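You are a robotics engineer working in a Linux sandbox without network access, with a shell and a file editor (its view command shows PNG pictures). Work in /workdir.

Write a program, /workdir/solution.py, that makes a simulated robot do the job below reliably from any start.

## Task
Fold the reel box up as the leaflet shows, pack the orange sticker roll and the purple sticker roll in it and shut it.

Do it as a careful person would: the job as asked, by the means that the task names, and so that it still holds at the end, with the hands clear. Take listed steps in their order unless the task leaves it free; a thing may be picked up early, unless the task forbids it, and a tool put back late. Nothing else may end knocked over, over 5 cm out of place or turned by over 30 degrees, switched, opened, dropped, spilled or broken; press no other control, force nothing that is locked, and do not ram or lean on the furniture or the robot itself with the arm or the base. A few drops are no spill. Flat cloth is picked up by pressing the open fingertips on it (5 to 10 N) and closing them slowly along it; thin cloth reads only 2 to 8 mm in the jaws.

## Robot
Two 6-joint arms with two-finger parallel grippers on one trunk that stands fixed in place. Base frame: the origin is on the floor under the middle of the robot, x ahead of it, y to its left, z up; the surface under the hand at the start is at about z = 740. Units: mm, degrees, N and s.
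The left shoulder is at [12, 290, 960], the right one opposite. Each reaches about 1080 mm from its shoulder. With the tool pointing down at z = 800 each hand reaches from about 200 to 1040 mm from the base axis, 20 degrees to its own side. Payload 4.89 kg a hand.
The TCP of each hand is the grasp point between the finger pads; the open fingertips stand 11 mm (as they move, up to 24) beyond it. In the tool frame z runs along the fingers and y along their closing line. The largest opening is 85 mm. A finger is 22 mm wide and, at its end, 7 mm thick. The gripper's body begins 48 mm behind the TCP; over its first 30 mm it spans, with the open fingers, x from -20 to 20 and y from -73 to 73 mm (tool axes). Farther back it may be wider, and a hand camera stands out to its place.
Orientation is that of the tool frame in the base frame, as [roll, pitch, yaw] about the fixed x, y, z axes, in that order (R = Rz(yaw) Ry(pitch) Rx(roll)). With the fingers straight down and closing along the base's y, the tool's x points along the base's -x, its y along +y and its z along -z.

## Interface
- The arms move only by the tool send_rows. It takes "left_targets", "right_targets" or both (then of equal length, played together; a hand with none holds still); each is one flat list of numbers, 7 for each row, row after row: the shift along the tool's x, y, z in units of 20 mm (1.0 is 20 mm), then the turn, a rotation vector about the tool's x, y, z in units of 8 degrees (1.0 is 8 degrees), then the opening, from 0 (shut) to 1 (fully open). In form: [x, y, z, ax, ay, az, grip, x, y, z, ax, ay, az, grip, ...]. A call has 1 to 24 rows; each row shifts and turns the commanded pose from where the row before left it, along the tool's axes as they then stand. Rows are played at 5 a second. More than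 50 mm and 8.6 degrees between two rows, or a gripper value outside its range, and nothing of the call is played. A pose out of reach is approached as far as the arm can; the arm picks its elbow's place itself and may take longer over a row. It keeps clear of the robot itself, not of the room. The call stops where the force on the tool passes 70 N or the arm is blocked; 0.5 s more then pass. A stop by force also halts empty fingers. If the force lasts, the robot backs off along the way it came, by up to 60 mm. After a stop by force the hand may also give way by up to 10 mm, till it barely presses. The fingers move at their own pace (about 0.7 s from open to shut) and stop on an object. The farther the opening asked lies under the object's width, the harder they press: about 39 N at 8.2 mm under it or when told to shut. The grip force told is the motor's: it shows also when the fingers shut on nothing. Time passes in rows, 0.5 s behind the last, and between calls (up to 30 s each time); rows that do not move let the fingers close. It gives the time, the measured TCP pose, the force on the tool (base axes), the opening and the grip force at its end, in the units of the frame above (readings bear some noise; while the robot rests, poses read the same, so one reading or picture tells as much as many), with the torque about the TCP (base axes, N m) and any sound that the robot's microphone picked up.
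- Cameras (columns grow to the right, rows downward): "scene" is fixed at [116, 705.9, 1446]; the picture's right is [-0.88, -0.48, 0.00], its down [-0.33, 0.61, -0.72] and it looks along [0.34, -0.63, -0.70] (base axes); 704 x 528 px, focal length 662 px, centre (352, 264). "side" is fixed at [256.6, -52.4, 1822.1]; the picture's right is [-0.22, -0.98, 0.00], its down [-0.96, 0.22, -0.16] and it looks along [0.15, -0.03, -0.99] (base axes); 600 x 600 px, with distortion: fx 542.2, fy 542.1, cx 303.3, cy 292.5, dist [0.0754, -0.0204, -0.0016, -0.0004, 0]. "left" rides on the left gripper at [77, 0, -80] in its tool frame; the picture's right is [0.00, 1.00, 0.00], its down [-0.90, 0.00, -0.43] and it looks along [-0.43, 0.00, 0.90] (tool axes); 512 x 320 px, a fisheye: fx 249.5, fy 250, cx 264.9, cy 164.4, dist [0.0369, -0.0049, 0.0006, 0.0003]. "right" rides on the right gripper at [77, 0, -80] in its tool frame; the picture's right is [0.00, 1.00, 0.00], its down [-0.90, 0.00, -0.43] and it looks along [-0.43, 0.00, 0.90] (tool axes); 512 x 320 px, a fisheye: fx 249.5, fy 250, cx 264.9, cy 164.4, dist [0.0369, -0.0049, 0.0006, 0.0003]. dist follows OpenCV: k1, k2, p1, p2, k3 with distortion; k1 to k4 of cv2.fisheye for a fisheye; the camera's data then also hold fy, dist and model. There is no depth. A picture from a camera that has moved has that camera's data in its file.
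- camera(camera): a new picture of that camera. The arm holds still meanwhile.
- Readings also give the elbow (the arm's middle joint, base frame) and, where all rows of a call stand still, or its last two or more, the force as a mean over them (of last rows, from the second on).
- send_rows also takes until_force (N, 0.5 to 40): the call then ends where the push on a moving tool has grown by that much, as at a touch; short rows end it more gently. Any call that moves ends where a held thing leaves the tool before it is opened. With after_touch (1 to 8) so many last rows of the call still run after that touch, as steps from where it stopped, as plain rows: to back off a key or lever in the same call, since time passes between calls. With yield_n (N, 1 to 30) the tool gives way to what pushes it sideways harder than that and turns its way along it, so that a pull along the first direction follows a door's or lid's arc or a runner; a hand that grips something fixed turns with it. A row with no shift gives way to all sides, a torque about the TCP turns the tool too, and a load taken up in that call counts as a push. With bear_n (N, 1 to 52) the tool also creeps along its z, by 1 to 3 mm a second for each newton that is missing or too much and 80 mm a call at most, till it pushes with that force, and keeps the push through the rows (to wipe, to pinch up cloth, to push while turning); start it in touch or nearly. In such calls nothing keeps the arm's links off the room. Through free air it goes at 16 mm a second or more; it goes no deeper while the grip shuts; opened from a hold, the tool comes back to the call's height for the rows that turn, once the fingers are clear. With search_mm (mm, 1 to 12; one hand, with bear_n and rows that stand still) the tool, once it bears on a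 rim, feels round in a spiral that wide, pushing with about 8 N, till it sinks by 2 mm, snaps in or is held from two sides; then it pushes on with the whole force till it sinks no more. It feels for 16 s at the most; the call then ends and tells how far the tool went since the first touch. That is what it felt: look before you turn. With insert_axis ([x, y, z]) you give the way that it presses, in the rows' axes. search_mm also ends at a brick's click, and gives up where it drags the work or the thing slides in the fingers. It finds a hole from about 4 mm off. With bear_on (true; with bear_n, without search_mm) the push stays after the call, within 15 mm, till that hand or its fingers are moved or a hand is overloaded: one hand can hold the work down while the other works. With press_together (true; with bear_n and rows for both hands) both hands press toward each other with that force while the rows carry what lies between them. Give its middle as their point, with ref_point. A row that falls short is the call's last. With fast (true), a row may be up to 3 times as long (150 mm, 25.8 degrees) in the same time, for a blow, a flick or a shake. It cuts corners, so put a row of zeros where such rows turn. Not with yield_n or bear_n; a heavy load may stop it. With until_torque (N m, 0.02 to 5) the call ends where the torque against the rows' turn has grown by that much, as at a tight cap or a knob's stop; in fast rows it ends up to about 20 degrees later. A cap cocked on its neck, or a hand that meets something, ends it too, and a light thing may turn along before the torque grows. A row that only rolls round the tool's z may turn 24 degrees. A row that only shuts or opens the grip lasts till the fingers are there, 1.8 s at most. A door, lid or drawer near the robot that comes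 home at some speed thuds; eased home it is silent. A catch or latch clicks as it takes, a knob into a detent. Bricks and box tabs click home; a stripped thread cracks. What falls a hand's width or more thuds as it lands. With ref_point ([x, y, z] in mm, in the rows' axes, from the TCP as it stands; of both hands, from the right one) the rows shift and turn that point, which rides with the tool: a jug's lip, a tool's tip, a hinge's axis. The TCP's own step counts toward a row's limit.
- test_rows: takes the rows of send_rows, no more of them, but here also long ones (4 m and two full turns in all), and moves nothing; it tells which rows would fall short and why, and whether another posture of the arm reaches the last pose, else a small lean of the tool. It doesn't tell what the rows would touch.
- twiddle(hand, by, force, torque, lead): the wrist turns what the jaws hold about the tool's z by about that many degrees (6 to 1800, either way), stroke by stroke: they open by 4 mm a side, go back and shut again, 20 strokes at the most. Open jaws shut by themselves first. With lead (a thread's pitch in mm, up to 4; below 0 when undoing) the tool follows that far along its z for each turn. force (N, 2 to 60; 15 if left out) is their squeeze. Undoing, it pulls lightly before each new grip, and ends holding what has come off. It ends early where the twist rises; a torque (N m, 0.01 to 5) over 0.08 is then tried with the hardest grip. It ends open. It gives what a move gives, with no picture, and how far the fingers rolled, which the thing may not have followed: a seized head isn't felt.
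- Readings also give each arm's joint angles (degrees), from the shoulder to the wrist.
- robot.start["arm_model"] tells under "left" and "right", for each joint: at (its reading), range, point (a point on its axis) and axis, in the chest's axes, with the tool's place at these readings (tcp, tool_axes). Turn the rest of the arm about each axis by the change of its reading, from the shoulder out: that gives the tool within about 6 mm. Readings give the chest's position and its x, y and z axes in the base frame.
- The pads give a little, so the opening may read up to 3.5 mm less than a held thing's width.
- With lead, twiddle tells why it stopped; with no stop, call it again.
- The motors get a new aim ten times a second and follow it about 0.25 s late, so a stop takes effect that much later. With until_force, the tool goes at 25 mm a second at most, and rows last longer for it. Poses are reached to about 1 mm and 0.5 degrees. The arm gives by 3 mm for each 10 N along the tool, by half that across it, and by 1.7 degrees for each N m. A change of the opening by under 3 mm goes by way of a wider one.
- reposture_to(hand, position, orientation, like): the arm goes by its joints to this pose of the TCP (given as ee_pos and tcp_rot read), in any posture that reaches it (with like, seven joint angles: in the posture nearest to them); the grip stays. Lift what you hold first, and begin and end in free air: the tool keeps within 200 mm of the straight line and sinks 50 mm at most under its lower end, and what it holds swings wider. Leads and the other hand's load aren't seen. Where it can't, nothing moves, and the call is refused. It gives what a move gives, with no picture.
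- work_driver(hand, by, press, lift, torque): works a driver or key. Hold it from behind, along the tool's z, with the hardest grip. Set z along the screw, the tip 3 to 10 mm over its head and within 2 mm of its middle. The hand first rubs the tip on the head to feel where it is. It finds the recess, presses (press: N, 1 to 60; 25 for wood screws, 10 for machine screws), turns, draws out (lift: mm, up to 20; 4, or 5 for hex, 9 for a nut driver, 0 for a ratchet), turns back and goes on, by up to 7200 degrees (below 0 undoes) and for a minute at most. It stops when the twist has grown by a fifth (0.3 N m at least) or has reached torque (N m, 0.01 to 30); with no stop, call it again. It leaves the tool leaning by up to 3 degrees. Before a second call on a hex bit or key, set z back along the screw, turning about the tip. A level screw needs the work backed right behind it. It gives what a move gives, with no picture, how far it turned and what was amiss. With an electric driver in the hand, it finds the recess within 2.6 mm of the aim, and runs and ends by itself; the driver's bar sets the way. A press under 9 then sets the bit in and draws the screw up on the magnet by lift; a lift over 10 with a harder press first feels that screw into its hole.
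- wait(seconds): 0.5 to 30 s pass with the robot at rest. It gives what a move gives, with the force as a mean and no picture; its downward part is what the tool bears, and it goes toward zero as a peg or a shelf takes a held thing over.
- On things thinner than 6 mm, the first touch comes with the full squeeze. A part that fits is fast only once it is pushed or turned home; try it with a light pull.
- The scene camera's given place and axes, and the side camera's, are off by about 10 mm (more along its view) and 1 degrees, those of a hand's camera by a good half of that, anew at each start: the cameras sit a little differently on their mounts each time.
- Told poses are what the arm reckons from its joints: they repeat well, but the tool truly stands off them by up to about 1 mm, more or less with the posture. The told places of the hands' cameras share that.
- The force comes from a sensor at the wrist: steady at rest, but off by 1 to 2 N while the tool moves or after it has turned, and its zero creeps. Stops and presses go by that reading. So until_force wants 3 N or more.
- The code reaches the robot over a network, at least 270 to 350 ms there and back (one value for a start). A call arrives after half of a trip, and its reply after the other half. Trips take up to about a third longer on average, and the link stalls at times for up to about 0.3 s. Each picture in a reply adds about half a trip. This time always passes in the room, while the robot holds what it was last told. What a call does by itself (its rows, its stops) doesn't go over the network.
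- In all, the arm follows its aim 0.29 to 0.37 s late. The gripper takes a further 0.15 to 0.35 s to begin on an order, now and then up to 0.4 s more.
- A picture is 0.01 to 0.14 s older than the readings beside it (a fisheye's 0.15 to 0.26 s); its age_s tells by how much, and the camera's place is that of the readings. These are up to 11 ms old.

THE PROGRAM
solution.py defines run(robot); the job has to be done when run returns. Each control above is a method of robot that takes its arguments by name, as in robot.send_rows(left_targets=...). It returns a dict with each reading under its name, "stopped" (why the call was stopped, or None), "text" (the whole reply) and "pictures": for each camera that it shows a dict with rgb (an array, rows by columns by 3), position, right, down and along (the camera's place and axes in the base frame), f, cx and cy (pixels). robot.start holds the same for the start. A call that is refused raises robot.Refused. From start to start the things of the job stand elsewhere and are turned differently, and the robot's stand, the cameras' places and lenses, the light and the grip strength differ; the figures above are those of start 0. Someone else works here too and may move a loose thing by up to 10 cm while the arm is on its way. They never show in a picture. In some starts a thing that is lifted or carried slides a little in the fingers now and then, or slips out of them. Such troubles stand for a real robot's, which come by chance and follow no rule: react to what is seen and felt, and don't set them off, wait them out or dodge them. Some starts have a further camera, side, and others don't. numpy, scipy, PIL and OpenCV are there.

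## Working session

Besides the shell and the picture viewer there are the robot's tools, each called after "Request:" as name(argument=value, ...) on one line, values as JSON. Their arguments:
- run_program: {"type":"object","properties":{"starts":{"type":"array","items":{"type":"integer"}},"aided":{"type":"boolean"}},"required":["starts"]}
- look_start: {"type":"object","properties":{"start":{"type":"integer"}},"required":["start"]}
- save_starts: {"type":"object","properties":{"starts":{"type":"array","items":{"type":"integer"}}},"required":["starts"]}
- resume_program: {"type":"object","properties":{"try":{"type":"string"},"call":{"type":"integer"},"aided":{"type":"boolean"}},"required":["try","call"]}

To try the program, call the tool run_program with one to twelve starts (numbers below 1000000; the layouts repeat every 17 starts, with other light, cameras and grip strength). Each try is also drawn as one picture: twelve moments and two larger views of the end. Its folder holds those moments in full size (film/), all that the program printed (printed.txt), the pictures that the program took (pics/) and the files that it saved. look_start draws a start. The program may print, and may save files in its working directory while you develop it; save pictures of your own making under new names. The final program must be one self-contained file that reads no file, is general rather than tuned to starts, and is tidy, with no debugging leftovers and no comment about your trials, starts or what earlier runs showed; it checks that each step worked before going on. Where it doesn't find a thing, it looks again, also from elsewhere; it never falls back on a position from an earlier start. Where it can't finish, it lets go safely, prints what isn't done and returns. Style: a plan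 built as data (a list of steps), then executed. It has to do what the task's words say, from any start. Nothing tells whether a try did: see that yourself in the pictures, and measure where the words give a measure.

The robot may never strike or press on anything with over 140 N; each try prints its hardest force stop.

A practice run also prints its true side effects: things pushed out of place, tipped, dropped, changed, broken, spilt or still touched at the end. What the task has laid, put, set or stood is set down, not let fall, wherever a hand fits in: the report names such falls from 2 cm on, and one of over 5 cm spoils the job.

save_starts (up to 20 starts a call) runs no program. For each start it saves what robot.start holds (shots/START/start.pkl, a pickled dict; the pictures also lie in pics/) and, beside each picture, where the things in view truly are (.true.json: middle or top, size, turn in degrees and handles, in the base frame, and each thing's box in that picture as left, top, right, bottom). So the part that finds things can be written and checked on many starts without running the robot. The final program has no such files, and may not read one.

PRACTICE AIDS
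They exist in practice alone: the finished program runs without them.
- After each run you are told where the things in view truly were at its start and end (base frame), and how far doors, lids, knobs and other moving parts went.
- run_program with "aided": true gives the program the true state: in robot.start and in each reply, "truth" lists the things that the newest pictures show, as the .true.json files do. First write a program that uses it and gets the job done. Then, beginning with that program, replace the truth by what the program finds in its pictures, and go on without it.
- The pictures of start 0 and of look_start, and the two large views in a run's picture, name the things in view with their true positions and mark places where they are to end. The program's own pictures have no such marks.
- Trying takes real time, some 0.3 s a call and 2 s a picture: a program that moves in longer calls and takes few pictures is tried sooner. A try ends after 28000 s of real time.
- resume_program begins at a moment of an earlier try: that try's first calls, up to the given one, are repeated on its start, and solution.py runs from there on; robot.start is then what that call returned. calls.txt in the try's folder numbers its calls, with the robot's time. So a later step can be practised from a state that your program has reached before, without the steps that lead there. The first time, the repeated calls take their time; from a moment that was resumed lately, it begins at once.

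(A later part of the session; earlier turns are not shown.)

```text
truly, at the end (base frame, mm): reel box middle [442.0, 111.0, 741.0], turned -2.0 degrees; sticker roll middle [470.0, 123.0, 753.0], turned -97.0 degrees; reel box inside top [442.0, 112.0, 743.0], turned -2.0 degrees; sticker roll middle [416.0, 100.0, 753.0], turned -147.0 degrees; reel box wall top middle [439.0, 35.0, 790.0], turned to 87.5 degrees (shut 90.0, open 0.0); reel box lid middle [442.0, 118.0, 788.0], turned to 93.7 degrees (shut 90.0, open 0.0); reel box lid flap middle [439.0, 43.0, 767.0], turned to 86.0 degrees (shut 90.0, open 0.0); reel box front wall middle [439.0, 31.0, 766.0], turned to 89.4 degrees (shut 90.0, open 0.0); reel box inner wall middle [439.0, 38.0, 766.0], turned to 91.6 degrees (shut 90.0, open 0.0); reel box left front ear middle [395.0, 36.0, 765.0], turned to 89.6 degrees (shut 90.0, open 0.0); reel box right front ear middle [483.0, 33.0, 765.0], turned to 89.6 degrees (shut 90.0, open 0.0); reel box left lid wing middle [374.0, 118.0, 770.0], turned to 95.5 degrees (shut 90.0, open 0.0); reel box right lid wing middle [510.0, 112.0, 770.0], turned to 94.7 degrees (shut 90.0, open 0.0); reel box back wall middle [445.0, 191.0, 766.0], turned to 87.5 degrees (shut 90.0, open 0.0); reel box left side middle [368.0, 113.0, 766.0], turned to 91.0 degrees (shut 90.0, open 0.0); reel box right side middle [515.0, 108.0, 766.0], turned to 91.5 degrees (shut 90.0, open 0.0)
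truly, parts that move: reel box right lid wing turns from 90 (shut) to 0 (open) degrees: 0 at the start, 0 to 159.6 on the way, 94.7 at the end; reel box right back ear turns from 90 (shut) to 0 (open) degrees: 0 at the start, -73.5 to 158.5 on the way, 89.5 at the end; reel box lid turns from 90 (shut) to 0 (open) degrees: 0 at the start, -2.2 to 93.7 on the way, 93.7 at the end; reel box lid flap turns from 90 (shut) to 0 (open) degrees: 0 at the start, 0 to 99.9 on the way, 86 at the end; reel box inner wall turns from 90 (shut) to 0 (open) degrees: 0 at the start, 0 to 109.8 on the way, 91.6 at the end; reel box back wall turns from 90 (shut) to 0 (open) degrees: -0 at the start, -0.2 to 90.6 on the way, 87.5 at the end; reel box right side turns from 90 (shut) to 0 (open) degrees: -0 at the start, -0 to 159.2 on the way, 91.5 at the end; reel box right front ear turns from 90 (shut) to 0 (open) degrees: -0 at the start, -73.5 to 154.9 on the way, 89.6 at the end
Done: find the blank and the rolls
Done: fold up the far side
Done: fold up the near side
Done: fold in the far front ear
Done: fold in the near front ear
Done: fold in the far back ear
Done: fold in the near back ear
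Done: set the far side upright
Done: set the near side upright
Done: lift the front wall off the table
Done: fold up the front wall
Done: roll the inner wall over and click its tabs in
Done: lift the back wall off the table
Done: stand the back wall up
Done: fold in the far wing
Done: fold in the near wing
Done: fold in the flap
Done: pack the orange roll
Done: pack the purple roll
Done: see that both rolls lie well in the box
Done: shut the lid
The box is folded, packed and shut.

start 614: the program ran to its end; ended at 807 s after 369 calls; force stops 0; side effects: none; picture: runs/092_start614/film.png
truly, at the start (base frame, mm): reel box middle [645.0, 143.0, 741.0], turned 30.0 degrees; sticker roll middle [795.0, -82.0, 750.0], turned -159.0 degrees; reel box inside top [644.0, 144.0, 743.0], turned 30.0 degrees; sticker roll middle [866.0, -169.0, 750.0], turned 114.0 degrees; reel box right lid wing middle [618.0, 364.0, 741.0], turned to 0.0 degrees (shut 90.0, open 0.0); reel box right back ear middle [678.0, 281.0, 741.0], turned to 0.0 degrees (shut 90.0, open 0.0); reel box lid middle [544.0, 317.0, 741.0], turned to -0.0 degrees (shut 90.0, open 0.0); reel box back wall middle [593.0, 232.0, 741.0], turned to -0.0 degrees (shut 90.0, open 0.0); reel box right side middle [729.0, 192.0, 741.0], turned to -0.0 degrees (shut 90.0, open 0.0); reel box lid flap middle [497.0, 398.0, 741.0], turned to 0.0 degrees (shut 90.0, open 0.0); reel box left lid wing middle [466.0, 275.0, 741.0], turned to 0.0 degrees (shut 90.0, open 0.0); reel box left back ear middle [508.0, 182.0, 741.0], turned to 0.0 degrees (shut 90.0, open 0.0); leaflet middle [951.0, 221.0, 873.0], turned -82.0 degrees; reel box left side middle [560.0, 93.0, 741.0], turned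 to -0.0 degrees (shut 90.0, open 0.0); reel box right front ear middle [782.0, 101.0, 741.0], turned to -0.0 degrees (shut 90.0, open 0.0); reel box left front ear middle [612.0, 3.0, 741.0], turned to -0.0 degrees (shut 90.0, open 0.0)
truly, at the end (base frame, mm): reel box middle [596.0, 85.0, 741.0], turned 19.0 degrees; sticker roll middle [618.0, 106.0, 753.0], turned -140.0 degrees; reel box inside top [595.0, 86.0, 743.0], turned 19.0 degrees; sticker roll middle [577.0, 66.0, 753.0], turned 133.0 degrees; reel box wall top middle [621.0, 13.0, 790.0], turned to 88.0 degrees (shut 90.0, open 0.0); reel box lid middle [594.0, 91.0, 789.0], turned to 93.2 degrees (shut 90.0, open 0.0); reel box lid flap middle [618.0, 21.0, 768.0], turned to 86.5 degrees (shut 90.0, open 0.0); reel box front wall middle [622.0, 10.0, 766.0], turned to 89.4 degrees (shut 90.0, open 0.0); reel box inner wall middle [620.0, 16.0, 766.0], turned to 91.2 degrees (shut 90.0, open 0.0); reel box left front ear middle [579.0, -2.0, 765.0], turned to 89.6 degrees (shut 90.0, open 0.0); reel box right front ear middle [663.0, 28.0, 765.0], turned to 89.6 degrees (shut 90.0, open 0.0); reel box left lid wing middle [531.0, 66.0, 770.0], turned to 95.3 degrees (shut 90.0, open 0.0); reel box right lid wing middle [658.0, 111.0, 770.0], turned to 96.1 degrees (shut 90.0, open 0.0); reel box left side middle [527.0, 60.0, 766.0], turned to 91.5 degrees (shut 90.0, open 0.0); reel box back wall middle [569.0, 160.0, 766.0], turned to 87.4 degrees (shut 90.0, open 0.0); reel box right side middle [665.0, 109.0, 766.0], turned to 91.5 degrees (shut 90.0, open 0.0)
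truly, parts that move: reel box right lid wing turns from 90 (shut) to 0 (open) degrees: 0 at the start, -1.2 to 162.1 on the way, 96.1 at the end; reel box right back ear turns from 90 (shut) to 0 (open) degrees: 0 at the start, -74.9 to 156.5 on the way, 89.5 at the end; reel box lid turns from 90 (shut) to 0 (open) degrees: -0 at the start, -3.9 to 93.2 on the way, 93.2 at the end; reel box back wall turns from 90 (shut) to 0 (open) degrees: -0 at the start, -0.7 to 90.5 on the way, 87.4 at the end; reel box right side turns from 90 (shut) to 0 (open) degrees: -0 at the start, -0 to 159.7 on the way, 91.5 at the end; reel box lid flap turns from 90 (shut) to 0 (open) degrees: 0 at the start, 0 to 102.5 on the way, 86.5 at the end; reel box left lid wing turns from 90 (shut) to 0 (open) degrees: 0 at the start, 0 to 160.6 on the way, 95.3 at the end; reel box left back ear turns from 90 (shut) to 0 (open) degrees: 0 at the start, -74.1 to 156.7 on the way, 89.5 at the end
Done: find the blank and the rolls
Done: fold up the far side
Done: fold up the near side
Done: fold in the near front ear
Done: fold in the far back ear
Done: fold in the near back ear
Done: fold in the far front ear
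Done: set the far side upright
Done: set the near side upright
Done: lift the front wall off the table
Done: fold up the front wall
Done: roll the inner wall over and click its tabs in
Done: lift the back wall off the table
Done: stand the back wall up
Done: fold in the far wing
Done: fold in the near wing
Done: fold in the flap
Done: pack the orange roll
Done: pack the purple roll
Done: see that both rolls lie well in the box
Done: shut the lid
The box is folded, packed and shut.

start 615: the program ran to its end; ended at 903 s after 409 calls; force stops 0; side effects: none; picture: runs/092_start615/film.png
truly, at the start (base frame, mm): reel box middle [506.0, 256.0, 741.0], turned 5.0 degrees; sticker roll middle [448.0, 1.0, 750.0], turned 171.0 degrees; reel box inside top [506.0, 257.0, 743.0], turned 5.0 degrees; sticker roll middle [474.0, -110.0, 750.0], turned 41.0 degrees; reel box right back ear middle [595.0, 366.0, 741.0], turned to 0.0 degrees (shut 90.0, open 0.0); reel box right lid wing middle [577.0, 466.0, 741.0], turned to 0.0 degrees (shut 90.0, open 0.0); reel box right side middle [604.0, 263.0, 741.0], turned to -0.0 degrees (shut 90.0, open 0.0); reel box back wall middle [498.0, 358.0, 741.0], turned to -0.0 degrees (shut 90.0, open 0.0); reel box lid middle [490.0, 456.0, 741.0], turned to 0.0 degrees (shut 90.0, open 0.0); leaflet middle [846.0, 184.0, 873.0], turned -90.0 degrees; reel box right front ear middle [612.0, 159.0, 741.0], turned to -0.0 degrees (shut 90.0, open 0.0); reel box lid flap middle [482.0, 549.0, 741.0], turned to 0.0 degrees (shut 90.0, open 0.0); reel box left back ear middle [400.0, 350.0, 741.0], turned to 0.0 degrees (shut 90.0, open 0.0); reel box left lid wing middle [402.0, 452.0, 741.0], turned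 to 0.0 degrees (shut 90.0, open 0.0); reel box front wall middle [514.0, 153.0, 741.0], turned to -0.0 degrees (shut 90.0, open 0.0); reel box inner wall middle [519.0, 98.0, 741.0], turned to 0.0 degrees (shut 90.0, open 0.0)
truly, at the end (base frame, mm): reel box middle [474.0, 207.0, 741.0], turned -11.0 degrees; sticker roll middle [448.0, 1.0, 750.0], turned 171.0 degrees; reel box inside top [474.0, 208.0, 743.0], turned -11.0 degrees; sticker roll middle [474.0, -110.0, 750.0], turned 41.0 degrees; reel box lid flap middle [524.0, 452.0, 872.0], turned to 5.3 degrees (shut 90.0, open 0.0); reel box left lid wing middle [441.0, 385.0, 832.0], turned to 96.6 degrees (shut 90.0, open 0.0); reel box right lid wing middle [573.0, 358.0, 832.0], turned to 96.9 degrees (shut 90.0, open 0.0); reel box lid middle [509.0, 380.0, 815.0], turned to -0.8 degrees (shut 90.0, open 0.0); reel box wall top middle [459.0, 132.0, 790.0], turned to 84.2 degrees (shut 90.0, open 0.0); reel box inner wall middle [460.0, 136.0, 766.0], turned to 94.9 degrees (shut 90.0, open 0.0); reel box front wall middle [458.0, 129.0, 766.0], turned to 89.4 degrees (shut 90.0, open 0.0); reel box right front ear middle [502.0, 124.0, 765.0], turned to 89.6 degrees (shut 90.0, open 0.0); reel box left front ear middle [416.0, 141.0, 765.0], turned to 89.6 degrees (shut 90.0, open 0.0); reel box right side middle [546.0, 192.0, 766.0], turned to 91.6 degrees (shut 90.0, open 0.0); reel box left side middle [402.0, 221.0, 766.0], turned to 91.5 degrees (shut 90.0, open 0.0); reel box back wall middle [494.0, 303.0, 756.0], turned to 37.5 degrees (shut 90.0, open 0.0)
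truly, parts that move: reel box right back ear turns from 90 (shut) to 0 (open) degrees: 0 at the start, -73.9 to 158.6 on the way, 91 at the end; reel box right lid wing turns from 90 (shut) to 0 (open) degrees: 0 at the start, 0 to 161.5 on the way, 96.9 at the end; reel box right side turns from 90 (shut) to 0 (open) degrees: -0 at the start, -0 to 159.4 on the way, 91.6 at the end; reel box back wall turns from 90 (shut) to 0 (open) degrees: -0 at the start, -0.1 to 88.7 on the way, 37.5 at the end; reel box lid turns from 90 (shut) to 0 (open) degrees: 0 at the start, -4.2 to 5.6 on the way, -0.8 at the end; reel box right front ear turns from 90 (shut) to 0 (open) degrees: -0 at the start, -74 to 157.6 on the way, 89.6 at the end; reel box lid flap turns from 90 (shut) to 0 (open) degrees: 0 at the start, 0 to 23.8 on the way, 5.3 at the end; reel box left back ear turns from 90 (shut) to 0 (open) degrees: 0 at the start, -73.7 to 156 on the way, 89.3 at the end
Done: find the blank and the rolls
Done: fold up the far side
Done: fold up the near side
Done: fold in the far front ear
Done: fold in the near front ear
Done: fold in the far back ear
Done: fold in the near back ear
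Done: set the far side upright
Done: set the near side upright
Done: lift the front wall off the table
Done: fold up the front wall
Done: roll the inner wall over and click its tabs in
Done: lift the back wall off the table
Done: stand the back wall up
Done: fold in the near wing
Trouble with 'fold in the far wing': the lid stands at -15 degrees
Trouble with 'fold in the far wing': the lid stands at -16 degrees
Trouble with 'fold in the far wing': the lid stands at -16 degrees
Trouble with 'fold in the far wing': the lid stands at -17 degrees
Trouble with 'fold in the far wing': the lid stands at -17 degrees
Not done: fold in the far wing; fold in the flap; pack the orange roll; pack the purple roll; see that both rolls lie well in the box; shut the lid

start 616: the program ran to its end; ended at 858 s after 385 calls; force stops 0; side effects: none; picture: runs/092_start616/film.png
truly, at the start (base frame, mm): reel box middle [730.0, 169.0, 741.0], turned -62.0 degrees; sticker roll middle [498.0, -54.0, 750.0], turned 141.0 degrees; reel box inside top [731.0, 170.0, 743.0], turned -62.0 degrees; sticker roll middle [636.0, -109.0, 750.0], turned 105.0 degrees; reel box right front ear middle [684.0, 33.0, 741.0], turned to -0.0 degrees (shut 90.0, open 0.0); reel box inner wall middle [591.0, 94.0, 741.0], turned to 0.0 degrees (shut 90.0, open 0.0); reel box wall top middle [615.0, 107.0, 741.0], turned to -0.0 degrees (shut 90.0, open 0.0); reel box left front ear middle [591.0, 205.0, 741.0], turned to -0.0 degrees (shut 90.0, open 0.0); reel box front wall middle [639.0, 120.0, 741.0], turned to -0.0 degrees (shut 90.0, open 0.0); reel box left side middle [683.0, 256.0, 741.0], turned to -0.0 degrees (shut 90.0, open 0.0); reel box right side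 middle [777.0, 83.0, 741.0], turned to -0.0 degrees (shut 90.0, open 0.0); reel box left back ear middle [773.0, 304.0, 741.0], turned to 0.0 degrees (shut 90.0, open 0.0); leaflet middle [980.0, -30.0, 873.0], turned -131.0 degrees; reel box back wall middle [821.0, 218.0, 741.0], turned to -0.0 degrees (shut 90.0, open 0.0)
truly, at the end (base frame, mm): reel box middle [652.0, 119.0, 741.0], turned -29.0 degrees; sticker roll middle [684.0, 117.0, 753.0], turned 112.0 degrees; reel box inside top [653.0, 121.0, 743.0], turned -29.0 degrees; sticker roll middle [623.0, 122.0, 753.0], turned 76.0 degrees; reel box wall top middle [615.0, 53.0, 790.0], turned to 86.0 degrees (shut 90.0, open 0.0); reel box lid flap middle [619.0, 60.0, 769.0], turned to 86.8 degrees (shut 90.0, open 0.0); reel box lid middle [655.0, 126.0, 789.0], turned to 92.8 degrees (shut 90.0, open 0.0); reel box front wall middle [613.0, 50.0, 766.0], turned to 89.4 degrees (shut 90.0, open 0.0); reel box inner wall middle [617.0, 56.0, 766.0], turned to 93.2 degrees (shut 90.0, open 0.0); reel box left front ear middle [577.0, 75.0, 765.0], turned to 89.6 degrees (shut 90.0, open 0.0); reel box right front ear middle [654.0, 32.0, 765.0], turned to 89.6 degrees (shut 90.0, open 0.0); reel box left lid wing middle [596.0, 156.0, 771.0], turned to 98.2 degrees (shut 90.0, open 0.0); reel box right lid wing middle [713.0, 90.0, 771.0], turned to 95.0 degrees (shut 90.0, open 0.0); reel box back wall middle [691.0, 190.0, 766.0], turned to 87.4 degrees (shut 90.0, open 0.0); reel box left side middle [588.0, 155.0, 766.0], turned to 91.5 degrees (shut 90.0, open 0.0); reel box right side middle [716.0, 84.0, 766.0], turned to 91.5 degrees (shut 90.0, open 0.0)
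truly, parts that move: reel box right front ear turns from 90 (shut) to 0 (open) degrees: -0 at the start, -69.5 to 157.7 on the way, 89.6 at the end; reel box inner wall turns from 90 (shut) to 0 (open) degrees: 0 at the start, 0 to 110.3 on the way, 93.2 at the end; reel box wall top turns from 90 (shut) to 0 (open) degrees: -0 at the start, -0.3 to 98.6 on the way, 86 at the end; reel box left front ear turns from 90 (shut) to 0 (open) degrees: -0 at the start, -73.8 to 158.6 on the way, 89.6 at the end; reel box front wall turns from 90 (shut) to 0 (open) degrees: -0 at the start, -0 to 90.9 on the way, 89.4 at the end; reel box left side turns from 90 (shut) to 0 (open) degrees: -0 at the start, -0 to 159.3 on the way, 91.5 at the end; reel box right side turns from 90 (shut) to 0 (open) degrees: -0 at the start, -0 to 158 on the way, 91.5 at the end; reel box left back ear turns from 90 (shut) to 0 (open) degrees: 0 at the start, -73.7 to 159.3 on the way, 89.5 at the end
Done: find the blank and the rolls
Done: fold up the far side
Done: fold up the near side
Done: fold in the far back ear
Done: fold in the near back ear
Done: fold in the far front ear
Done: fold in the near front ear
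Done: set the far side upright
Done: set the near side upright
Done: lift the front wall off the table
Done: fold up the front wall
Done: roll the inner wall over and click its tabs in
Done: lift the back wall off the table
Done: stand the back wall up
Done: fold in the far wing
Done: fold in the near wing
Done: fold in the flap
Done: pack the orange roll
Done: pack the purple roll
Done: see that both rolls lie well in the box
Done: shut the lid
The box is folded, packed and shut.

start 617: the program ran to its end; ended at 851 s after 368 calls; force stops 0; side effects: none; picture: runs/092_start617/film.png
truly, at the start (base frame, mm): reel box middle [696.0, 158.0, 741.0], turned -41.0 degrees; sticker roll middle [451.0, 8.0, 750.0], turned 138.0 degrees; reel box inside top [697.0, 159.0, 743.0], turned -41.0 degrees; sticker roll middle [745.0, -85.0, 750.0], turned -108.0 degrees; reel box left front ear middle [553.0, 143.0, 741.0], turned to -0.0 degrees (shut 90.0, open 0.0); reel box left side middle [622.0, 222.0, 741.0], turned to -0.0 degrees (shut 90.0, open 0.0); reel box inner wall middle [593.0, 39.0, 741.0], turned to 0.0 degrees (shut 90.0, open 0.0); reel box left back ear middle [689.0, 300.0, 741.0], turned to 0.0 degrees (shut 90.0, open 0.0); reel box front wall middle [629.0, 80.0, 741.0], turned to -0.0 degrees (shut 90.0, open 0.0); reel box wall top middle [611.0, 59.0, 741.0], turned to -0.0 degrees (shut 90.0, open 0.0); reel box right front ear middle [702.0, 14.0, 741.0], turned to -0.0 degrees (shut 90.0, open 0.0); reel box back wall middle [764.0, 236.0, 741.0], turned to -0.0 degrees (shut 90.0, open 0.0); reel box left lid wing middle [764.0, 370.0, 741.0], turned to 0.0 degrees (shut 90.0, open 0.0); reel box right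 side middle [770.0, 94.0, 741.0], turned to -0.0 degrees (shut 90.0, open 0.0)
truly, at the end (base frame, mm): reel box middle [650.0, 131.0, 741.0], turned -28.0 degrees; sticker roll middle [679.0, 133.0, 753.0], turned 111.0 degrees; reel box inside top [651.0, 133.0, 743.0], turned -28.0 degrees; sticker roll middle [618.0, 134.0, 753.0], turned -136.0 degrees; reel box wall top middle [615.0, 64.0, 790.0], turned to 86.0 degrees (shut 90.0, open 0.0); reel box lid middle [654.0, 138.0, 788.0], turned to 93.3 degrees (shut 90.0, open 0.0); reel box lid flap middle [619.0, 71.0, 768.0], turned to 86.4 degrees (shut 90.0, open 0.0); reel box front wall middle [614.0, 61.0, 766.0], turned to 89.4 degrees (shut 90.0, open 0.0); reel box inner wall middle [617.0, 67.0, 766.0], turned to 93.2 degrees (shut 90.0, open 0.0); reel box left front ear middle [576.0, 84.0, 765.0], turned to 89.6 degrees (shut 90.0, open 0.0); reel box right front ear middle [654.0, 44.0, 765.0], turned to 89.6 degrees (shut 90.0, open 0.0); reel box left lid wing middle [592.0, 166.0, 770.0], turned to 96.3 degrees (shut 90.0, open 0.0); reel box right lid wing middle [713.0, 104.0, 770.0], turned to 94.7 degrees (shut 90.0, open 0.0); reel box back wall middle [687.0, 202.0, 766.0], turned to 87.4 degrees (shut 90.0, open 0.0); reel box left side middle [585.0, 165.0, 766.0], turned to 91.3 degrees (shut 90.0, open 0.0); reel box right side middle [715.0, 97.0, 766.0], turned to 91.5 degrees (shut 90.0, open 0.0)
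truly, parts that move: reel box left front ear turns from 90 (shut) to 0 (open) degrees: -0 at the start, -75.7 to 160.7 on the way, 89.6 at the end; reel box left side turns from 90 (shut) to 0 (open) degrees: -0 at the start, -0 to 159.9 on the way, 91.3 at the end; reel box inner wall turns from 90 (shut) to 0 (open) degrees: 0 at the start, 0 to 108.5 on the way, 93.2 at the end; reel box left back ear turns from 90 (shut) to 0 (open) degrees: 0 at the start, -75.7 to 158.2 on the way, 89.5 at the end; reel box front wall turns from 90 (shut) to 0 (open) degrees: -0 at the start, -0.4 to 90.9 on the way, 89.4 at the end; reel box wall top turns from 90 (shut) to 0 (open) degrees: -0 at the start, -0.2 to 98.5 on the way, 86 at the end; reel box right front ear turns from 90 (shut) to 0 (open) degrees: -0 at the start, -73.8 to 156.9 on the way, 89.6 at the end; reel box back wall turns from 90 (shut) to 0 (open) degrees: -0 at the start, -0.1 to 90.6 on the way, 87.4 at the end
Done: find the blank and the rolls
Done: fold up the far side
Done: fold up the near side
Done: fold in the far front ear
Done: fold in the near front ear
Done: fold in the far back ear
Done: fold in the near back ear
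Done: set the far side upright
Done: set the near side upright
Done: lift the front wall off the table
Done: fold up the front wall
Done: roll the inner wall over and click its tabs in
Done: lift the back wall off the table
Done: stand the back wall up
Done: fold in the far wing
Done: fold in the near wing
Done: fold in the flap
Done: pack the orange roll
Done: pack the purple roll
Done: see that both rolls lie well in the box
Done: shut the lid
The box is folded, packed and shut.

start 618: the program ran to its end; ended at 820 s after 374 calls; force stops 0; side effects: none; picture: runs/092_start618/film.png
truly, at the start (base frame, mm): reel box middle [727.0, 92.0, 741.0], turned -169.0 degrees; sticker roll middle [533.0, 25.0, 750.0], turned 76.0 degrees; reel box inside top [727.0, 90.0, 743.0], turned -169.0 degrees; sticker roll middle [595.0, -106.0, 750.0], turned 57.0 degrees; reel box inner wall middle [698.0, 247.0, 741.0], turned to 0.0 degrees (shut 90.0, open 0.0); reel box wall top middle [703.0, 220.0, 741.0], turned to -0.0 degrees (shut 90.0, open 0.0); reel box right front ear middle [611.0, 177.0, 741.0], turned to -0.0 degrees (shut 90.0, open 0.0); reel box front wall middle [708.0, 193.0, 741.0], turned to -0.0 degrees (shut 90.0, open 0.0); reel box lid flap middle [781.0, -198.0, 741.0], turned to 0.0 degrees (shut 90.0, open 0.0); reel box right lid wing middle [678.0, -125.0, 741.0], turned to 0.0 degrees (shut 90.0, open 0.0); reel box left front ear middle [804.0, 213.0, 741.0], turned to -0.0 degrees (shut 90.0, open 0.0); reel box lid middle [764.0, -106.0, 741.0], turned to 0.0 degrees (shut 90.0, open 0.0); reel box right side middle [630.0, 74.0, 741.0], turned to -0.0 degrees (shut 90.0, open 0.0); reel box left side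 middle [823.0, 110.0, 741.0], turned to -0.0 degrees (shut 90.0, open 0.0); reel box right back ear middle [650.0, -27.0, 741.0], turned to 0.0 degrees (shut 90.0, open 0.0); reel box left lid wing middle [851.0, -93.0, 741.0], turned to 0.0 degrees (shut 90.0, open 0.0)
truly, at the end (base frame, mm): reel box middle [711.0, 98.0, 741.0], turned -156.0 degrees; sticker roll middle [742.0, 96.0, 753.0], turned 99.0 degrees; reel box inside top [712.0, 96.0, 743.0], turned -156.0 degrees; sticker roll middle [683.0, 98.0, 753.0], turned 81.0 degrees; reel box wall top middle [680.0, 167.0, 790.0], turned to 86.3 degrees (shut 90.0, open 0.0); reel box lid middle [714.0, 91.0, 789.0], turned to 93.1 degrees (shut 90.0, open 0.0); reel box lid flap middle [684.0, 160.0, 769.0], turned to 86.5 degrees (shut 90.0, open 0.0); reel box front wall middle [679.0, 170.0, 766.0], turned to 89.4 degrees (shut 90.0, open 0.0); reel box inner wall middle [682.0, 164.0, 766.0], turned to 92.8 degrees (shut 90.0, open 0.0); reel box right front ear middle [640.0, 149.0, 765.0], turned to 89.6 degrees (shut 90.0, open 0.0); reel box left front ear middle [721.0, 185.0, 765.0], turned to 89.6 degrees (shut 90.0, open 0.0); reel box right lid wing middle [651.0, 66.0, 770.0], turned to 95.1 degrees (shut 90.0, open 0.0); reel box left lid wing middle [775.0, 121.0, 770.0], turned to 95.0 degrees (shut 90.0, open 0.0); reel box back wall middle [743.0, 24.0, 766.0], turned to 87.4 degrees (shut 90.0, open 0.0); reel box right side middle [644.0, 68.0, 766.0], turned to 91.5 degrees (shut 90.0, open 0.0); reel box left side middle [778.0, 127.0, 766.0], turned to 91.5 degrees (shut 90.0, open 0.0)
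truly, parts that move: reel box inner wall turns from 90 (shut) to 0 (open) degrees: 0 at the start, 0 to 109.6 on the way, 92.8 at the end; reel box wall top turns from 90 (shut) to 0 (open) degrees: -0 at the start, -0.3 to 98.5 on the way, 86.3 at the end; reel box right front ear turns from 90 (shut) to 0 (open) degrees: -0 at the start, -71.8 to 156.9 on the way, 89.6 at the end; reel box front wall turns from 90 (shut) to 0 (open) degrees: -0 at the start, -0.8 to 90.9 on the way, 89.4 at the end; reel box lid flap turns from 90 (shut) to 0 (open) degrees: 0 at the start, 0 to 102.5 on the way, 86.5 at the end; reel box right lid wing turns from 90 (shut) to 0 (open) degrees: 0 at the start, 0 to 160.6 on the way, 95.1 at the end; reel box left front ear turns from 90 (shut) to 0 (open) degrees: -0 at the start, -71.8 to 158.6 on the way, 89.6 at the end; reel box lid turns from 90 (shut) to 0 (open) degrees: 0 at the start, -2.3 to 93.1 on the way, 93.1 at the end
Done: find the blank and the rolls
Done: fold up the far side
Done: fold up the near side
Done: fold in the far front ear
Done: fold in the near front ear
Done: fold in the near back ear
Done: fold in the far back ear
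Done: set the far side upright
Done: set the near side upright
Done: lift the front wall off the table
Done: fold up the front wall
Done: roll the inner wall over and click its tabs in
Done: lift the back wall off the table
Done: stand the back wall up
Done: fold in the far wing
Done: fold in the near wing
Done: fold in the flap
Done: pack the orange roll
Done: pack the purple roll
Done: see that both rolls lie well in the box
Done: shut the lid
The box is folded, packed and shut.

start 619: the program ran to its end; ended at 786 s after 354 calls; force stops 0; side effects: none; picture: runs/092_start619/film.png
truly, at the start (base frame, mm): reel box middle [437.0, 64.0, 741.0], turned 9.0 degrees; sticker roll middle [389.0, -202.0, 750.0], turned 72.0 degrees; reel box inside top [437.0, 65.0, 743.0], turned 9.0 degrees; sticker roll middle [595.0, -358.0, 750.0], turned 42.0 degrees; reel box right side middle [534.0, 79.0, 741.0], turned to -0.0 degrees (shut 90.0, open 0.0); reel box right back ear middle [519.0, 180.0, 741.0], turned to 0.0 degrees (shut 90.0, open 0.0); reel box right front ear middle [550.0, -25.0, 741.0], turned to -0.0 degrees (shut 90.0, open 0.0); leaflet middle [830.0, -30.0, 873.0], turned -86.0 degrees; reel box right lid wing middle [493.0, 279.0, 741.0], turned to 0.0 degrees (shut 90.0, open 0.0); reel box back wall middle [422.0, 166.0, 741.0], turned to -0.0 degrees (shut 90.0, open 0.0); reel box front wall middle [453.0, -38.0, 741.0], turned to -0.0 degrees (shut 90.0, open 0.0); reel box wall top middle [457.0, -65.0, 741.0], turned to -0.0 degrees (shut 90.0, open 0.0); reel box lid middle [407.0, 263.0, 741.0], turned to 0.0 degrees (shut 90.0, open 0.0); reel box inner wall middle [462.0, -92.0, 741.0], turned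 to 0.0 degrees (shut 90.0, open 0.0); reel box left side middle [340.0, 49.0, 741.0], turned to -0.0 degrees (shut 90.0, open 0.0); reel box left back ear middle [325.0, 150.0, 741.0], turned to 0.0 degrees (shut 90.0, open 0.0)
truly, at the end (base frame, mm): reel box middle [449.0, 62.0, 741.0], turned 0.0 degrees; sticker roll middle [474.0, 76.0, 753.0], turned 72.0 degrees; reel box inside top [449.0, 64.0, 743.0], turned 0.0 degrees; sticker roll middle [419.0, 50.0, 753.0], turned 42.0 degrees; reel box wall top middle [449.0, -14.0, 789.0], turned to 91.3 degrees (shut 90.0, open 0.0); reel box lid middle [449.0, 69.0, 788.0], turned to 93.6 degrees (shut 90.0, open 0.0); reel box lid flap middle [449.0, -6.0, 767.0], turned to 86.0 degrees (shut 90.0, open 0.0); reel box front wall middle [449.0, -17.0, 766.0], turned to 89.4 degrees (shut 90.0, open 0.0); reel box inner wall middle [449.0, -10.0, 766.0], turned to 87.8 degrees (shut 90.0, open 0.0); reel box left front ear middle [405.0, -14.0, 765.0], turned to 89.6 degrees (shut 90.0, open 0.0); reel box right front ear middle [493.0, -14.0, 765.0], turned to 89.6 degrees (shut 90.0, open 0.0); reel box left lid wing middle [382.0, 66.0, 770.0], turned to 96.5 degrees (shut 90.0, open 0.0); reel box right lid wing middle [516.0, 66.0, 770.0], turned to 98.2 degrees (shut 90.0, open 0.0); reel box back wall middle [449.0, 142.0, 766.0], turned to 87.5 degrees (shut 90.0, open 0.0); reel box left side middle [375.0, 62.0, 766.0], turned to 90.5 degrees (shut 90.0, open 0.0); reel box right side middle [523.0, 62.0, 766.0], turned to 91.5 degrees (shut 90.0, open 0.0)
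truly, parts that move: reel box right side turns from 90 (shut) to 0 (open) degrees: -0 at the start, -0 to 159.5 on the way, 91.5 at the end; reel box right back ear turns from 90 (shut) to 0 (open) degrees: 0 at the start, -74.3 to 155.7 on the way, 89.5 at the end; reel box right front ear turns from 90 (shut) to 0 (open) degrees: -0 at the start, -74.3 to 158 on the way, 89.6 at the end; reel box right lid wing turns from 90 (shut) to 0 (open) degrees: 0 at the start, 0 to 165.5 on the way, 98.2 at the end; reel box back wall turns from 90 (shut) to 0 (open) degrees: -0 at the start, -0.1 to 90.6 on the way, 87.5 at the end; reel box front wall turns from 90 (shut) to 0 (open) degrees: -0 at the start, -0.6 to 91.1 on the way, 89.4 at the end; reel box wall top turns from 90 (shut) to 0 (open) degrees: -0 at the start, -0.4 to 98.2 on the way, 91.3 at the end; reel box lid turns from 90 (shut) to 0 (open) degrees: 0 at the start, -2.4 to 93.6 on the way, 93.6 at the end
Done: find the blank and the rolls
Done: fold up the far side
Done: fold up the near side
Done: fold in the far front ear
Done: fold in the near front ear
Done: fold in the far back ear
Done: fold in the near back ear
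Done: set the far side upright
Done: set the near side upright
Done: lift the front wall off the table
Done: fold up the front wall
Done: roll the inner wall over and click its tabs in
Done: lift the back wall off the table
Done: stand the back wall up
Done: fold in the far wing
Done: fold in the near wing
Done: fold in the flap
Done: pack the orange roll
Done: pack the purple roll
Done: see that both rolls lie well in the box
Done: shut the lid
The box is folded, packed and shut.

start 620: the program ran to its end; ended at 850 s after 387 calls; force stops 0; side effects: none; picture: runs/092_start620/film.png
truly, at the start (base frame, mm): reel box middle [511.0, 233.0, 741.0], turned -12.0 degrees; sticker roll middle [359.0, 5.0, 750.0], turned -58.0 degrees; reel box inside top [511.0, 235.0, 743.0], turned -12.0 degrees; sticker roll middle [681.0, -52.0, 750.0], turned -68.0 degrees; reel box left lid wing middle [468.0, 451.0, 741.0], turned to 0.0 degrees (shut 90.0, open 0.0); reel box left back ear middle [437.0, 354.0, 741.0], turned to 0.0 degrees (shut 90.0, open 0.0); reel box lid middle [553.0, 430.0, 741.0], turned to 0.0 degrees (shut 90.0, open 0.0); reel box back wall middle [533.0, 334.0, 741.0], turned to -0.0 degrees (shut 90.0, open 0.0); reel box lid flap middle [573.0, 521.0, 741.0], turned to 0.0 degrees (shut 90.0, open 0.0); reel box right lid wing middle [640.0, 414.0, 741.0], turned to 0.0 degrees (shut 90.0, open 0.0); reel box left side middle [415.0, 254.0, 741.0], turned to -0.0 degrees (shut 90.0, open 0.0); reel box inner wall middle [478.0, 79.0, 741.0], turned to 0.0 degrees (shut 90.0, open 0.0); reel box right back ear middle [628.0, 313.0, 741.0], turned to 0.0 degrees (shut 90.0, open 0.0); reel box right front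 ear middle [585.0, 110.0, 741.0], turned to -0.0 degrees (shut 90.0, open 0.0); reel box wall top middle [484.0, 105.0, 741.0], turned to -0.0 degrees (shut 90.0, open 0.0); reel box front wall middle [489.0, 132.0, 741.0], turned to -0.0 degrees (shut 90.0, open 0.0)
truly, at the end (base frame, mm): reel box middle [478.0, 194.0, 741.0], turned 1.0 degrees; sticker roll middle [506.0, 207.0, 753.0], turned -57.0 degrees; reel box inside top [478.0, 196.0, 743.0], turned 1.0 degrees; sticker roll middle [453.0, 181.0, 753.0], turned -68.0 degrees; reel box wall top middle [479.0, 118.0, 790.0], turned to 86.6 degrees (shut 90.0, open 0.0); reel box lid flap middle [479.0, 126.0, 770.0], turned to 87.1 degrees (shut 90.0, open 0.0); reel box lid middle [478.0, 201.0, 790.0], turned to 92.5 degrees (shut 90.0, open 0.0); reel box front wall middle [479.0, 115.0, 766.0], turned to 89.4 degrees (shut 90.0, open 0.0); reel box inner wall middle [479.0, 122.0, 766.0], turned to 92.5 degrees (shut 90.0, open 0.0); reel box left front ear middle [435.0, 117.0, 765.0], turned to 89.6 degrees (shut 90.0, open 0.0); reel box right front ear middle [524.0, 119.0, 765.0], turned to 89.6 degrees (shut 90.0, open 0.0); reel box left lid wing middle [410.0, 197.0, 771.0], turned to 95.3 degrees (shut 90.0, open 0.0); reel box right lid wing middle [546.0, 199.0, 771.0], turned to 96.0 degrees (shut 90.0, open 0.0); reel box left side middle [404.0, 193.0, 766.0], turned to 90.3 degrees (shut 90.0, open 0.0); reel box back wall middle [477.0, 274.0, 766.0], turned to 87.4 degrees (shut 90.0, open 0.0); reel box right side middle [552.0, 195.0, 766.0], turned to 91.5 degrees (shut 90.0, open 0.0)
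truly, parts that move: reel box left lid wing turns from 90 (shut) to 0 (open) degrees: 0 at the start, 0 to 160.7 on the way, 95.3 at the end; reel box left back ear turns from 90 (shut) to 0 (open) degrees: 0 at the start, -74.7 to 159.7 on the way, 89.4 at the end; reel box lid turns from 90 (shut) to 0 (open) degrees: 0 at the start, -2.3 to 92.5 on the way, 92.5 at the end; reel box back wall turns from 90 (shut) to 0 (open) degrees: -0 at the start, -0.1 to 90.6 on the way, 87.4 at the end; reel box lid flap turns from 90 (shut) to 0 (open) degrees: 0 at the start, 0 to 101.8 on the way, 87.1 at the end; reel box right lid wing turns from 90 (shut) to 0 (open) degrees: 0 at the start, 0 to 161.8 on the way, 96 at the end; reel box left side turns from 90 (shut) to 0 (open) degrees: -0 at the start, -0 to 159.6 on the way, 90.3 at the end; reel box inner wall turns from 90 (shut) to 0 (open) degrees: 0 at the start, 0 to 104.2 on the way, 92.5 at the end
Done: find the blank and the rolls
Done: fold up the far side
Done: fold up the near side
Done: fold in the far front ear
Done: fold in the near front ear
Done: fold in the far back ear
Done: fold in the near back ear
Done: set the far side upright
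Done: set the near side upright
Done: lift the front wall off the table
Done: fold up the front wall
Done: roll the inner wall over and click its tabs in
Done: lift the back wall off the table
Done: stand the back wall up
Done: fold in the near wing
Done: fold in the far wing
Done: fold in the flap
Done: pack the orange roll
Done: pack the purple roll
Done: see that both rolls lie well in the box
Done: shut the lid
The box is folded, packed and shut.

start 622: the program ran to its end; ended at 819 s after 372 calls; force stops 0; side effects: none; picture: runs/092_start622/film.png
truly, at the start (base frame, mm): reel box middle [392.0, 135.0, 741.0], turned 26.0 degrees; sticker roll middle [417.0, -123.0, 750.0], turned 170.0 degrees; reel box inside top [392.0, 137.0, 743.0], turned 26.0 degrees; sticker roll middle [547.0, -74.0, 750.0], turned 77.0 degrees; leaflet middle [744.0, 280.0, 873.0], turned -94.0 degrees; reel box right back ear middle [434.0, 271.0, 741.0], turned to 0.0 degrees (shut 90.0, open 0.0); reel box inner wall middle [463.0, -6.0, 741.0], turned to 0.0 degrees (shut 90.0, open 0.0); reel box right side middle [480.0, 179.0, 741.0], turned to -0.0 degrees (shut 90.0, open 0.0); reel box wall top middle [451.0, 18.0, 741.0], turned to -0.0 degrees (shut 90.0, open 0.0); reel box right lid wing middle [380.0, 357.0, 741.0], turned to 0.0 degrees (shut 90.0, open 0.0); reel box front wall middle [438.0, 43.0, 741.0], turned to -0.0 degrees (shut 90.0, open 0.0); reel box right front ear middle [527.0, 85.0, 741.0], turned to -0.0 degrees (shut 90.0, open 0.0); reel box left front ear middle [351.0, -3.0, 741.0], turned to -0.0 degrees (shut 90.0, open 0.0); reel box back wall middle [346.0, 228.0, 741.0], turned to -0.0 degrees (shut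 90.0, open 0.0); reel box lid middle [303.0, 315.0, 741.0], turned to -0.0 degrees (shut 90.0, open 0.0); reel box lid flap middle [261.0, 399.0, 741.0], turned to 0.0 degrees (shut 90.0, open 0.0)
truly, at the end (base frame, mm): reel box middle [441.0, 135.0, 741.0], turned 5.0 degrees; sticker roll middle [466.0, 151.0, 753.0], turned 175.0 degrees; reel box inside top [441.0, 137.0, 743.0], turned 5.0 degrees; sticker roll middle [414.0, 120.0, 753.0], turned 81.0 degrees; reel box wall top middle [447.0, 59.0, 790.0], turned to 88.6 degrees (shut 90.0, open 0.0); reel box lid middle [441.0, 142.0, 789.0], turned to 93.2 degrees (shut 90.0, open 0.0); reel box lid flap middle [447.0, 68.0, 768.0], turned to 86.4 degrees (shut 90.0, open 0.0); reel box front wall middle [448.0, 56.0, 766.0], turned to 89.4 degrees (shut 90.0, open 0.0); reel box inner wall middle [447.0, 63.0, 766.0], turned to 90.5 degrees (shut 90.0, open 0.0); reel box left front ear middle [403.0, 56.0, 765.0], turned to 89.6 degrees (shut 90.0, open 0.0); reel box right front ear middle [491.0, 63.0, 765.0], turned to 89.6 degrees (shut 90.0, open 0.0); reel box left lid wing middle [374.0, 134.0, 770.0], turned to 97.7 degrees (shut 90.0, open 0.0); reel box right lid wing middle [508.0, 145.0, 770.0], turned to 97.4 degrees (shut 90.0, open 0.0); reel box left side middle [368.0, 129.0, 766.0], turned to 90.8 degrees (shut 90.0, open 0.0); reel box back wall middle [434.0, 215.0, 766.0], turned to 87.4 degrees (shut 90.0, open 0.0); reel box right side middle [514.0, 141.0, 766.0], turned to 91.5 degrees (shut 90.0, open 0.0)
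truly, parts that move: reel box right back ear turns from 90 (shut) to 0 (open) degrees: 0 at the start, -74.9 to 157.3 on the way, 89.5 at the end; reel box inner wall turns from 90 (shut) to 0 (open) degrees: 0 at the start, 0 to 108.4 on the way, 90.5 at the end; reel box right side turns from 90 (shut) to 0 (open) degrees: -0 at the start, -0 to 159.7 on the way, 91.5 at the end; reel box wall top turns from 90 (shut) to 0 (open) degrees: -0 at the start, -0.4 to 98.4 on the way, 88.6 at the end; reel box right lid wing turns from 90 (shut) to 0 (open) degrees: 0 at the start, 0 to 164.1 on the way, 97.4 at the end; reel box front wall turns from 90 (shut) to 0 (open) degrees: -0 at the start, -0.3 to 91 on the way, 89.4 at the end; reel box right front ear turns from 90 (shut) to 0 (open) degrees: -0 at the start, -74.9 to 157.4 on the way, 89.6 at the end; reel box left front ear turns from 90 (shut) to 0 (open) degrees: -0 at the start, -75.4 to 164.8 on the way, 89.6 at the end
Done: find the blank and the rolls
Done: fold up the far side
Done: fold up the near side
Done: fold in the far back ear
Done: fold in the near back ear
Done: fold in the far front ear
Done: fold in the near front ear
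Done: set the far side upright
Done: set the near side upright
Done: lift the front wall off the table
Done: fold up the front wall
Done: roll the inner wall over and click its tabs in
Done: lift the back wall off the table
Done: stand the back wall up
Done: fold in the far wing
Done: fold in the near wing
Done: fold in the flap
Done: pack the orange roll
Done: pack the purple roll
Done: see that both rolls lie well in the box
Done: shut the lid
The box is folded, packed and shut.

start 626: the program ran to its end; ended at 861 s after 385 calls; force stops 0; side effects: none; picture: runs/092_start626/film.png
truly, at the start (base frame, mm): reel box middle [408.0, 242.0, 741.0], turned -14.0 degrees; sticker roll middle [250.0, -195.0, 750.0], turned -154.0 degrees; reel box inside top [409.0, 244.0, 743.0], turned -14.0 degrees; sticker roll middle [480.0, -150.0, 750.0], turned -60.0 degrees; leaflet middle [711.0, 226.0, 873.0], turned -93.0 degrees; reel box right side middle [504.0, 218.0, 741.0], turned to -0.0 degrees (shut 90.0, open 0.0); reel box right back ear middle [529.0, 317.0, 741.0], turned to 0.0 degrees (shut 90.0, open 0.0); reel box back wall middle [434.0, 342.0, 741.0], turned to -0.0 degrees (shut 90.0, open 0.0); reel box right front ear middle [478.0, 116.0, 741.0], turned to -0.0 degrees (shut 90.0, open 0.0); reel box front wall middle [383.0, 142.0, 741.0], turned to -0.0 degrees (shut 90.0, open 0.0); reel box right lid wing middle [544.0, 418.0, 741.0], turned to 0.0 degrees (shut 90.0, open 0.0); reel box wall top middle [376.0, 115.0, 741.0], turned to -0.0 degrees (shut 90.0, open 0.0); reel box left side middle [313.0, 266.0, 741.0], turned to -0.0 degrees (shut 90.0, open 0.0); reel box lid middle [458.0, 437.0, 741.0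], turned to 0.0 degrees (shut 90.0, open 0.0); reel box inner wall middle [370.0, 89.0, 741.0], turned to 0.0 degrees (shut 90.0, open 0.0); reel box left back ear middle [339.0, 366.0, 741.0], turned to 0.0 degrees (shut 90.0, open 0.0)
truly, at the end (base frame, mm): reel box middle [411.0, 102.0, 741.0], turned -3.0 degrees; sticker roll middle [438.0, 113.0, 753.0], turned -157.0 degrees; reel box inside top [411.0, 104.0, 743.0], turned -3.0 degrees; sticker roll middle [382.0, 93.0, 753.0], turned -64.0 degrees; reel box wall top middle [407.0, 26.0, 790.0], turned to 87.7 degrees (shut 90.0, open 0.0); reel box lid middle [411.0, 109.0, 789.0], turned to 93.0 degrees (shut 90.0, open 0.0); reel box lid flap middle [407.0, 34.0, 769.0], turned to 86.6 degrees (shut 90.0, open 0.0); reel box front wall middle [406.0, 23.0, 766.0], turned to 89.4 degrees (shut 90.0, open 0.0); reel box inner wall middle [407.0, 30.0, 766.0], turned to 91.5 degrees (shut 90.0, open 0.0); reel box left front ear middle [362.0, 29.0, 765.0], turned to 89.6 degrees (shut 90.0, open 0.0); reel box right front ear middle [451.0, 23.0, 765.0], turned to 89.6 degrees (shut 90.0, open 0.0); reel box left lid wing middle [344.0, 110.0, 771.0], turned to 98.1 degrees (shut 90.0, open 0.0); reel box right lid wing middle [479.0, 102.0, 770.0], turned to 95.2 degrees (shut 90.0, open 0.0); reel box back wall middle [416.0, 182.0, 766.0], turned to 87.5 degrees (shut 90.0, open 0.0); reel box left side middle [338.0, 106.0, 766.0], turned to 91.2 degrees (shut 90.0, open 0.0); reel box right side middle [484.0, 98.0, 766.0], turned to 91.6 degrees (shut 90.0, open 0.0)
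truly, parts that move: reel box right side turns from 90 (shut) to 0 (open) degrees: -0 at the start, -0 to 159.5 on the way, 91.6 at the end; reel box right back ear turns from 90 (shut) to 0 (open) degrees: 0 at the start, -74.4 to 157.8 on the way, 90 at the end; reel box back wall turns from 90 (shut) to 0 (open) degrees: -0 at the start, -0.7 to 90.6 on the way, 87.5 at the end; reel box right front ear turns from 90 (shut) to 0 (open) degrees: -0 at the start, -74.5 to 156.6 on the way, 89.6 at the end; reel box front wall turns from 90 (shut) to 0 (open) degrees: -0 at the start, -0.4 to 90.8 on the way, 89.4 at the end; reel box right lid wing turns from 90 (shut) to 0 (open) degrees: 0 at the start, 0 to 160.2 on the way, 95.2 at the end; reel box wall top turns from 90 (shut) to 0 (open) degrees: -0 at the start, -0.4 to 98.5 on the way, 87.7 at the end; reel box left side turns from 90 (shut) to 0 (open) degrees: -0 at the start, -0 to 160.4 on the way, 91.2 at the end
Done: find the blank and the rolls
Done: fold up the far side
Done: fold up the near side
Done: fold in the far front ear
Done: fold in the near front ear
Done: fold in the far back ear
Done: fold in the near back ear
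Done: set the far side upright
Done: set the near side upright
Done: lift the front wall off the table
Done: fold up the front wall
Done: roll the inner wall over and click its tabs in
Done: lift the back wall off the table
Done: stand the back wall up
Done: fold in the near wing
Done: fold in the far wing
Done: fold in the flap
Done: pack the orange roll
Done: pack the purple roll
Done: see that both rolls lie well in the box
Done: shut the lid
The box is folded, packed and shut.
```

```bash
cd /workdir && ls runs/092_start615 runs/092_start615/pics | head -100 && cat runs/092_start615/printed.txt | tail -40 && wc -l src/*.py
```

```text
runs/092_start615:
calls.txt
film
film.png
pics
printed.txt
solution.py

runs/092_start615/pics:
000_left.json
000_left.png
000_right.json
000_right.png
000_scene.json
000_scene.png
000_side.json
000_side.png
004_left.json
004_left.png
005_right.json
005_right.png
009_left.json
009_left.png
010_right.json
010_right.png
015_left.json
015_left.png
016_right.json
016_right.png
020_left.json
020_left.png
021_right.json
021_right.png
025_left.json
025_left.png
026_right.json
026_right.png
030_left.json
030_left.png
059_left.json
059_left.png
060_right.json
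060_right.png
064_left.json
064_left.png
093_left.json
093_left.png
094_right.json
094_right.png
097_right.json
097_right.png
109_left.json
109_left.png
110_right.json
110_right.png
113_right.json
113_right.png
124_left.json
124_left.png
126_right.json
126_right.png
129_left.json
129_left.png
140_left.json
140_left.png
141_right.json
141_right.png
144_left.json
144_left.png
155_left.json
155_left.png
156_right.json
156_right.png
159_left.json
159_left.png
167_left.json
167_left.png
168_right.json
168_right.png
172_right.json
172_right.png
180_left.json
180_left.png
181_right.json
181_right.png
184_right.json
184_right.png
202_left.json
202_left.png
203_right.json
203_right.png
206_right.json
206_right.png
216_left.json
216_left.png
217_right.json
217_right.png
221_right.json
221_right.png
237_left.json
Done: find the blank and the rolls
Done: fold up the far side
Done: fold up the near side
Done: fold in the far front ear
Done: fold in the near front ear
Done: fold in the far back ear
Done: fold in the near back ear
Done: set the far side upright
Done: set the near side upright
Done: lift the front wall off the table
Done: fold up the front wall
Done: roll the inner wall over and click its tabs in
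Done: lift the back wall off the table
Done: stand the back wall up
Done: fold in the near wing
Trouble with 'fold in the far wing': the lid stands at -15 degrees
Trouble with 'fold in the far wing': the lid stands at -16 degrees
Trouble with 'fold in the far wing': the lid stands at -16 degrees
Trouble with 'fold in the far wing': the lid stands at -17 degrees
Trouble with 'fold in the far wing': the lid stands at -17 degrees
Not done: fold in the far wing; fold in the flap; pack the orange roll; pack the purple roll; see that both rolls lie well in the box; shut the lid
  228 src/a_core.py
  100 src/b_box.py
  175 src/c_see.py
   97 src/d_room.py
  267 src/e_job.py
  320 src/f_skills.py
  165 src/g_pack.py
  115 src/h_plan.py
 1467 total
```

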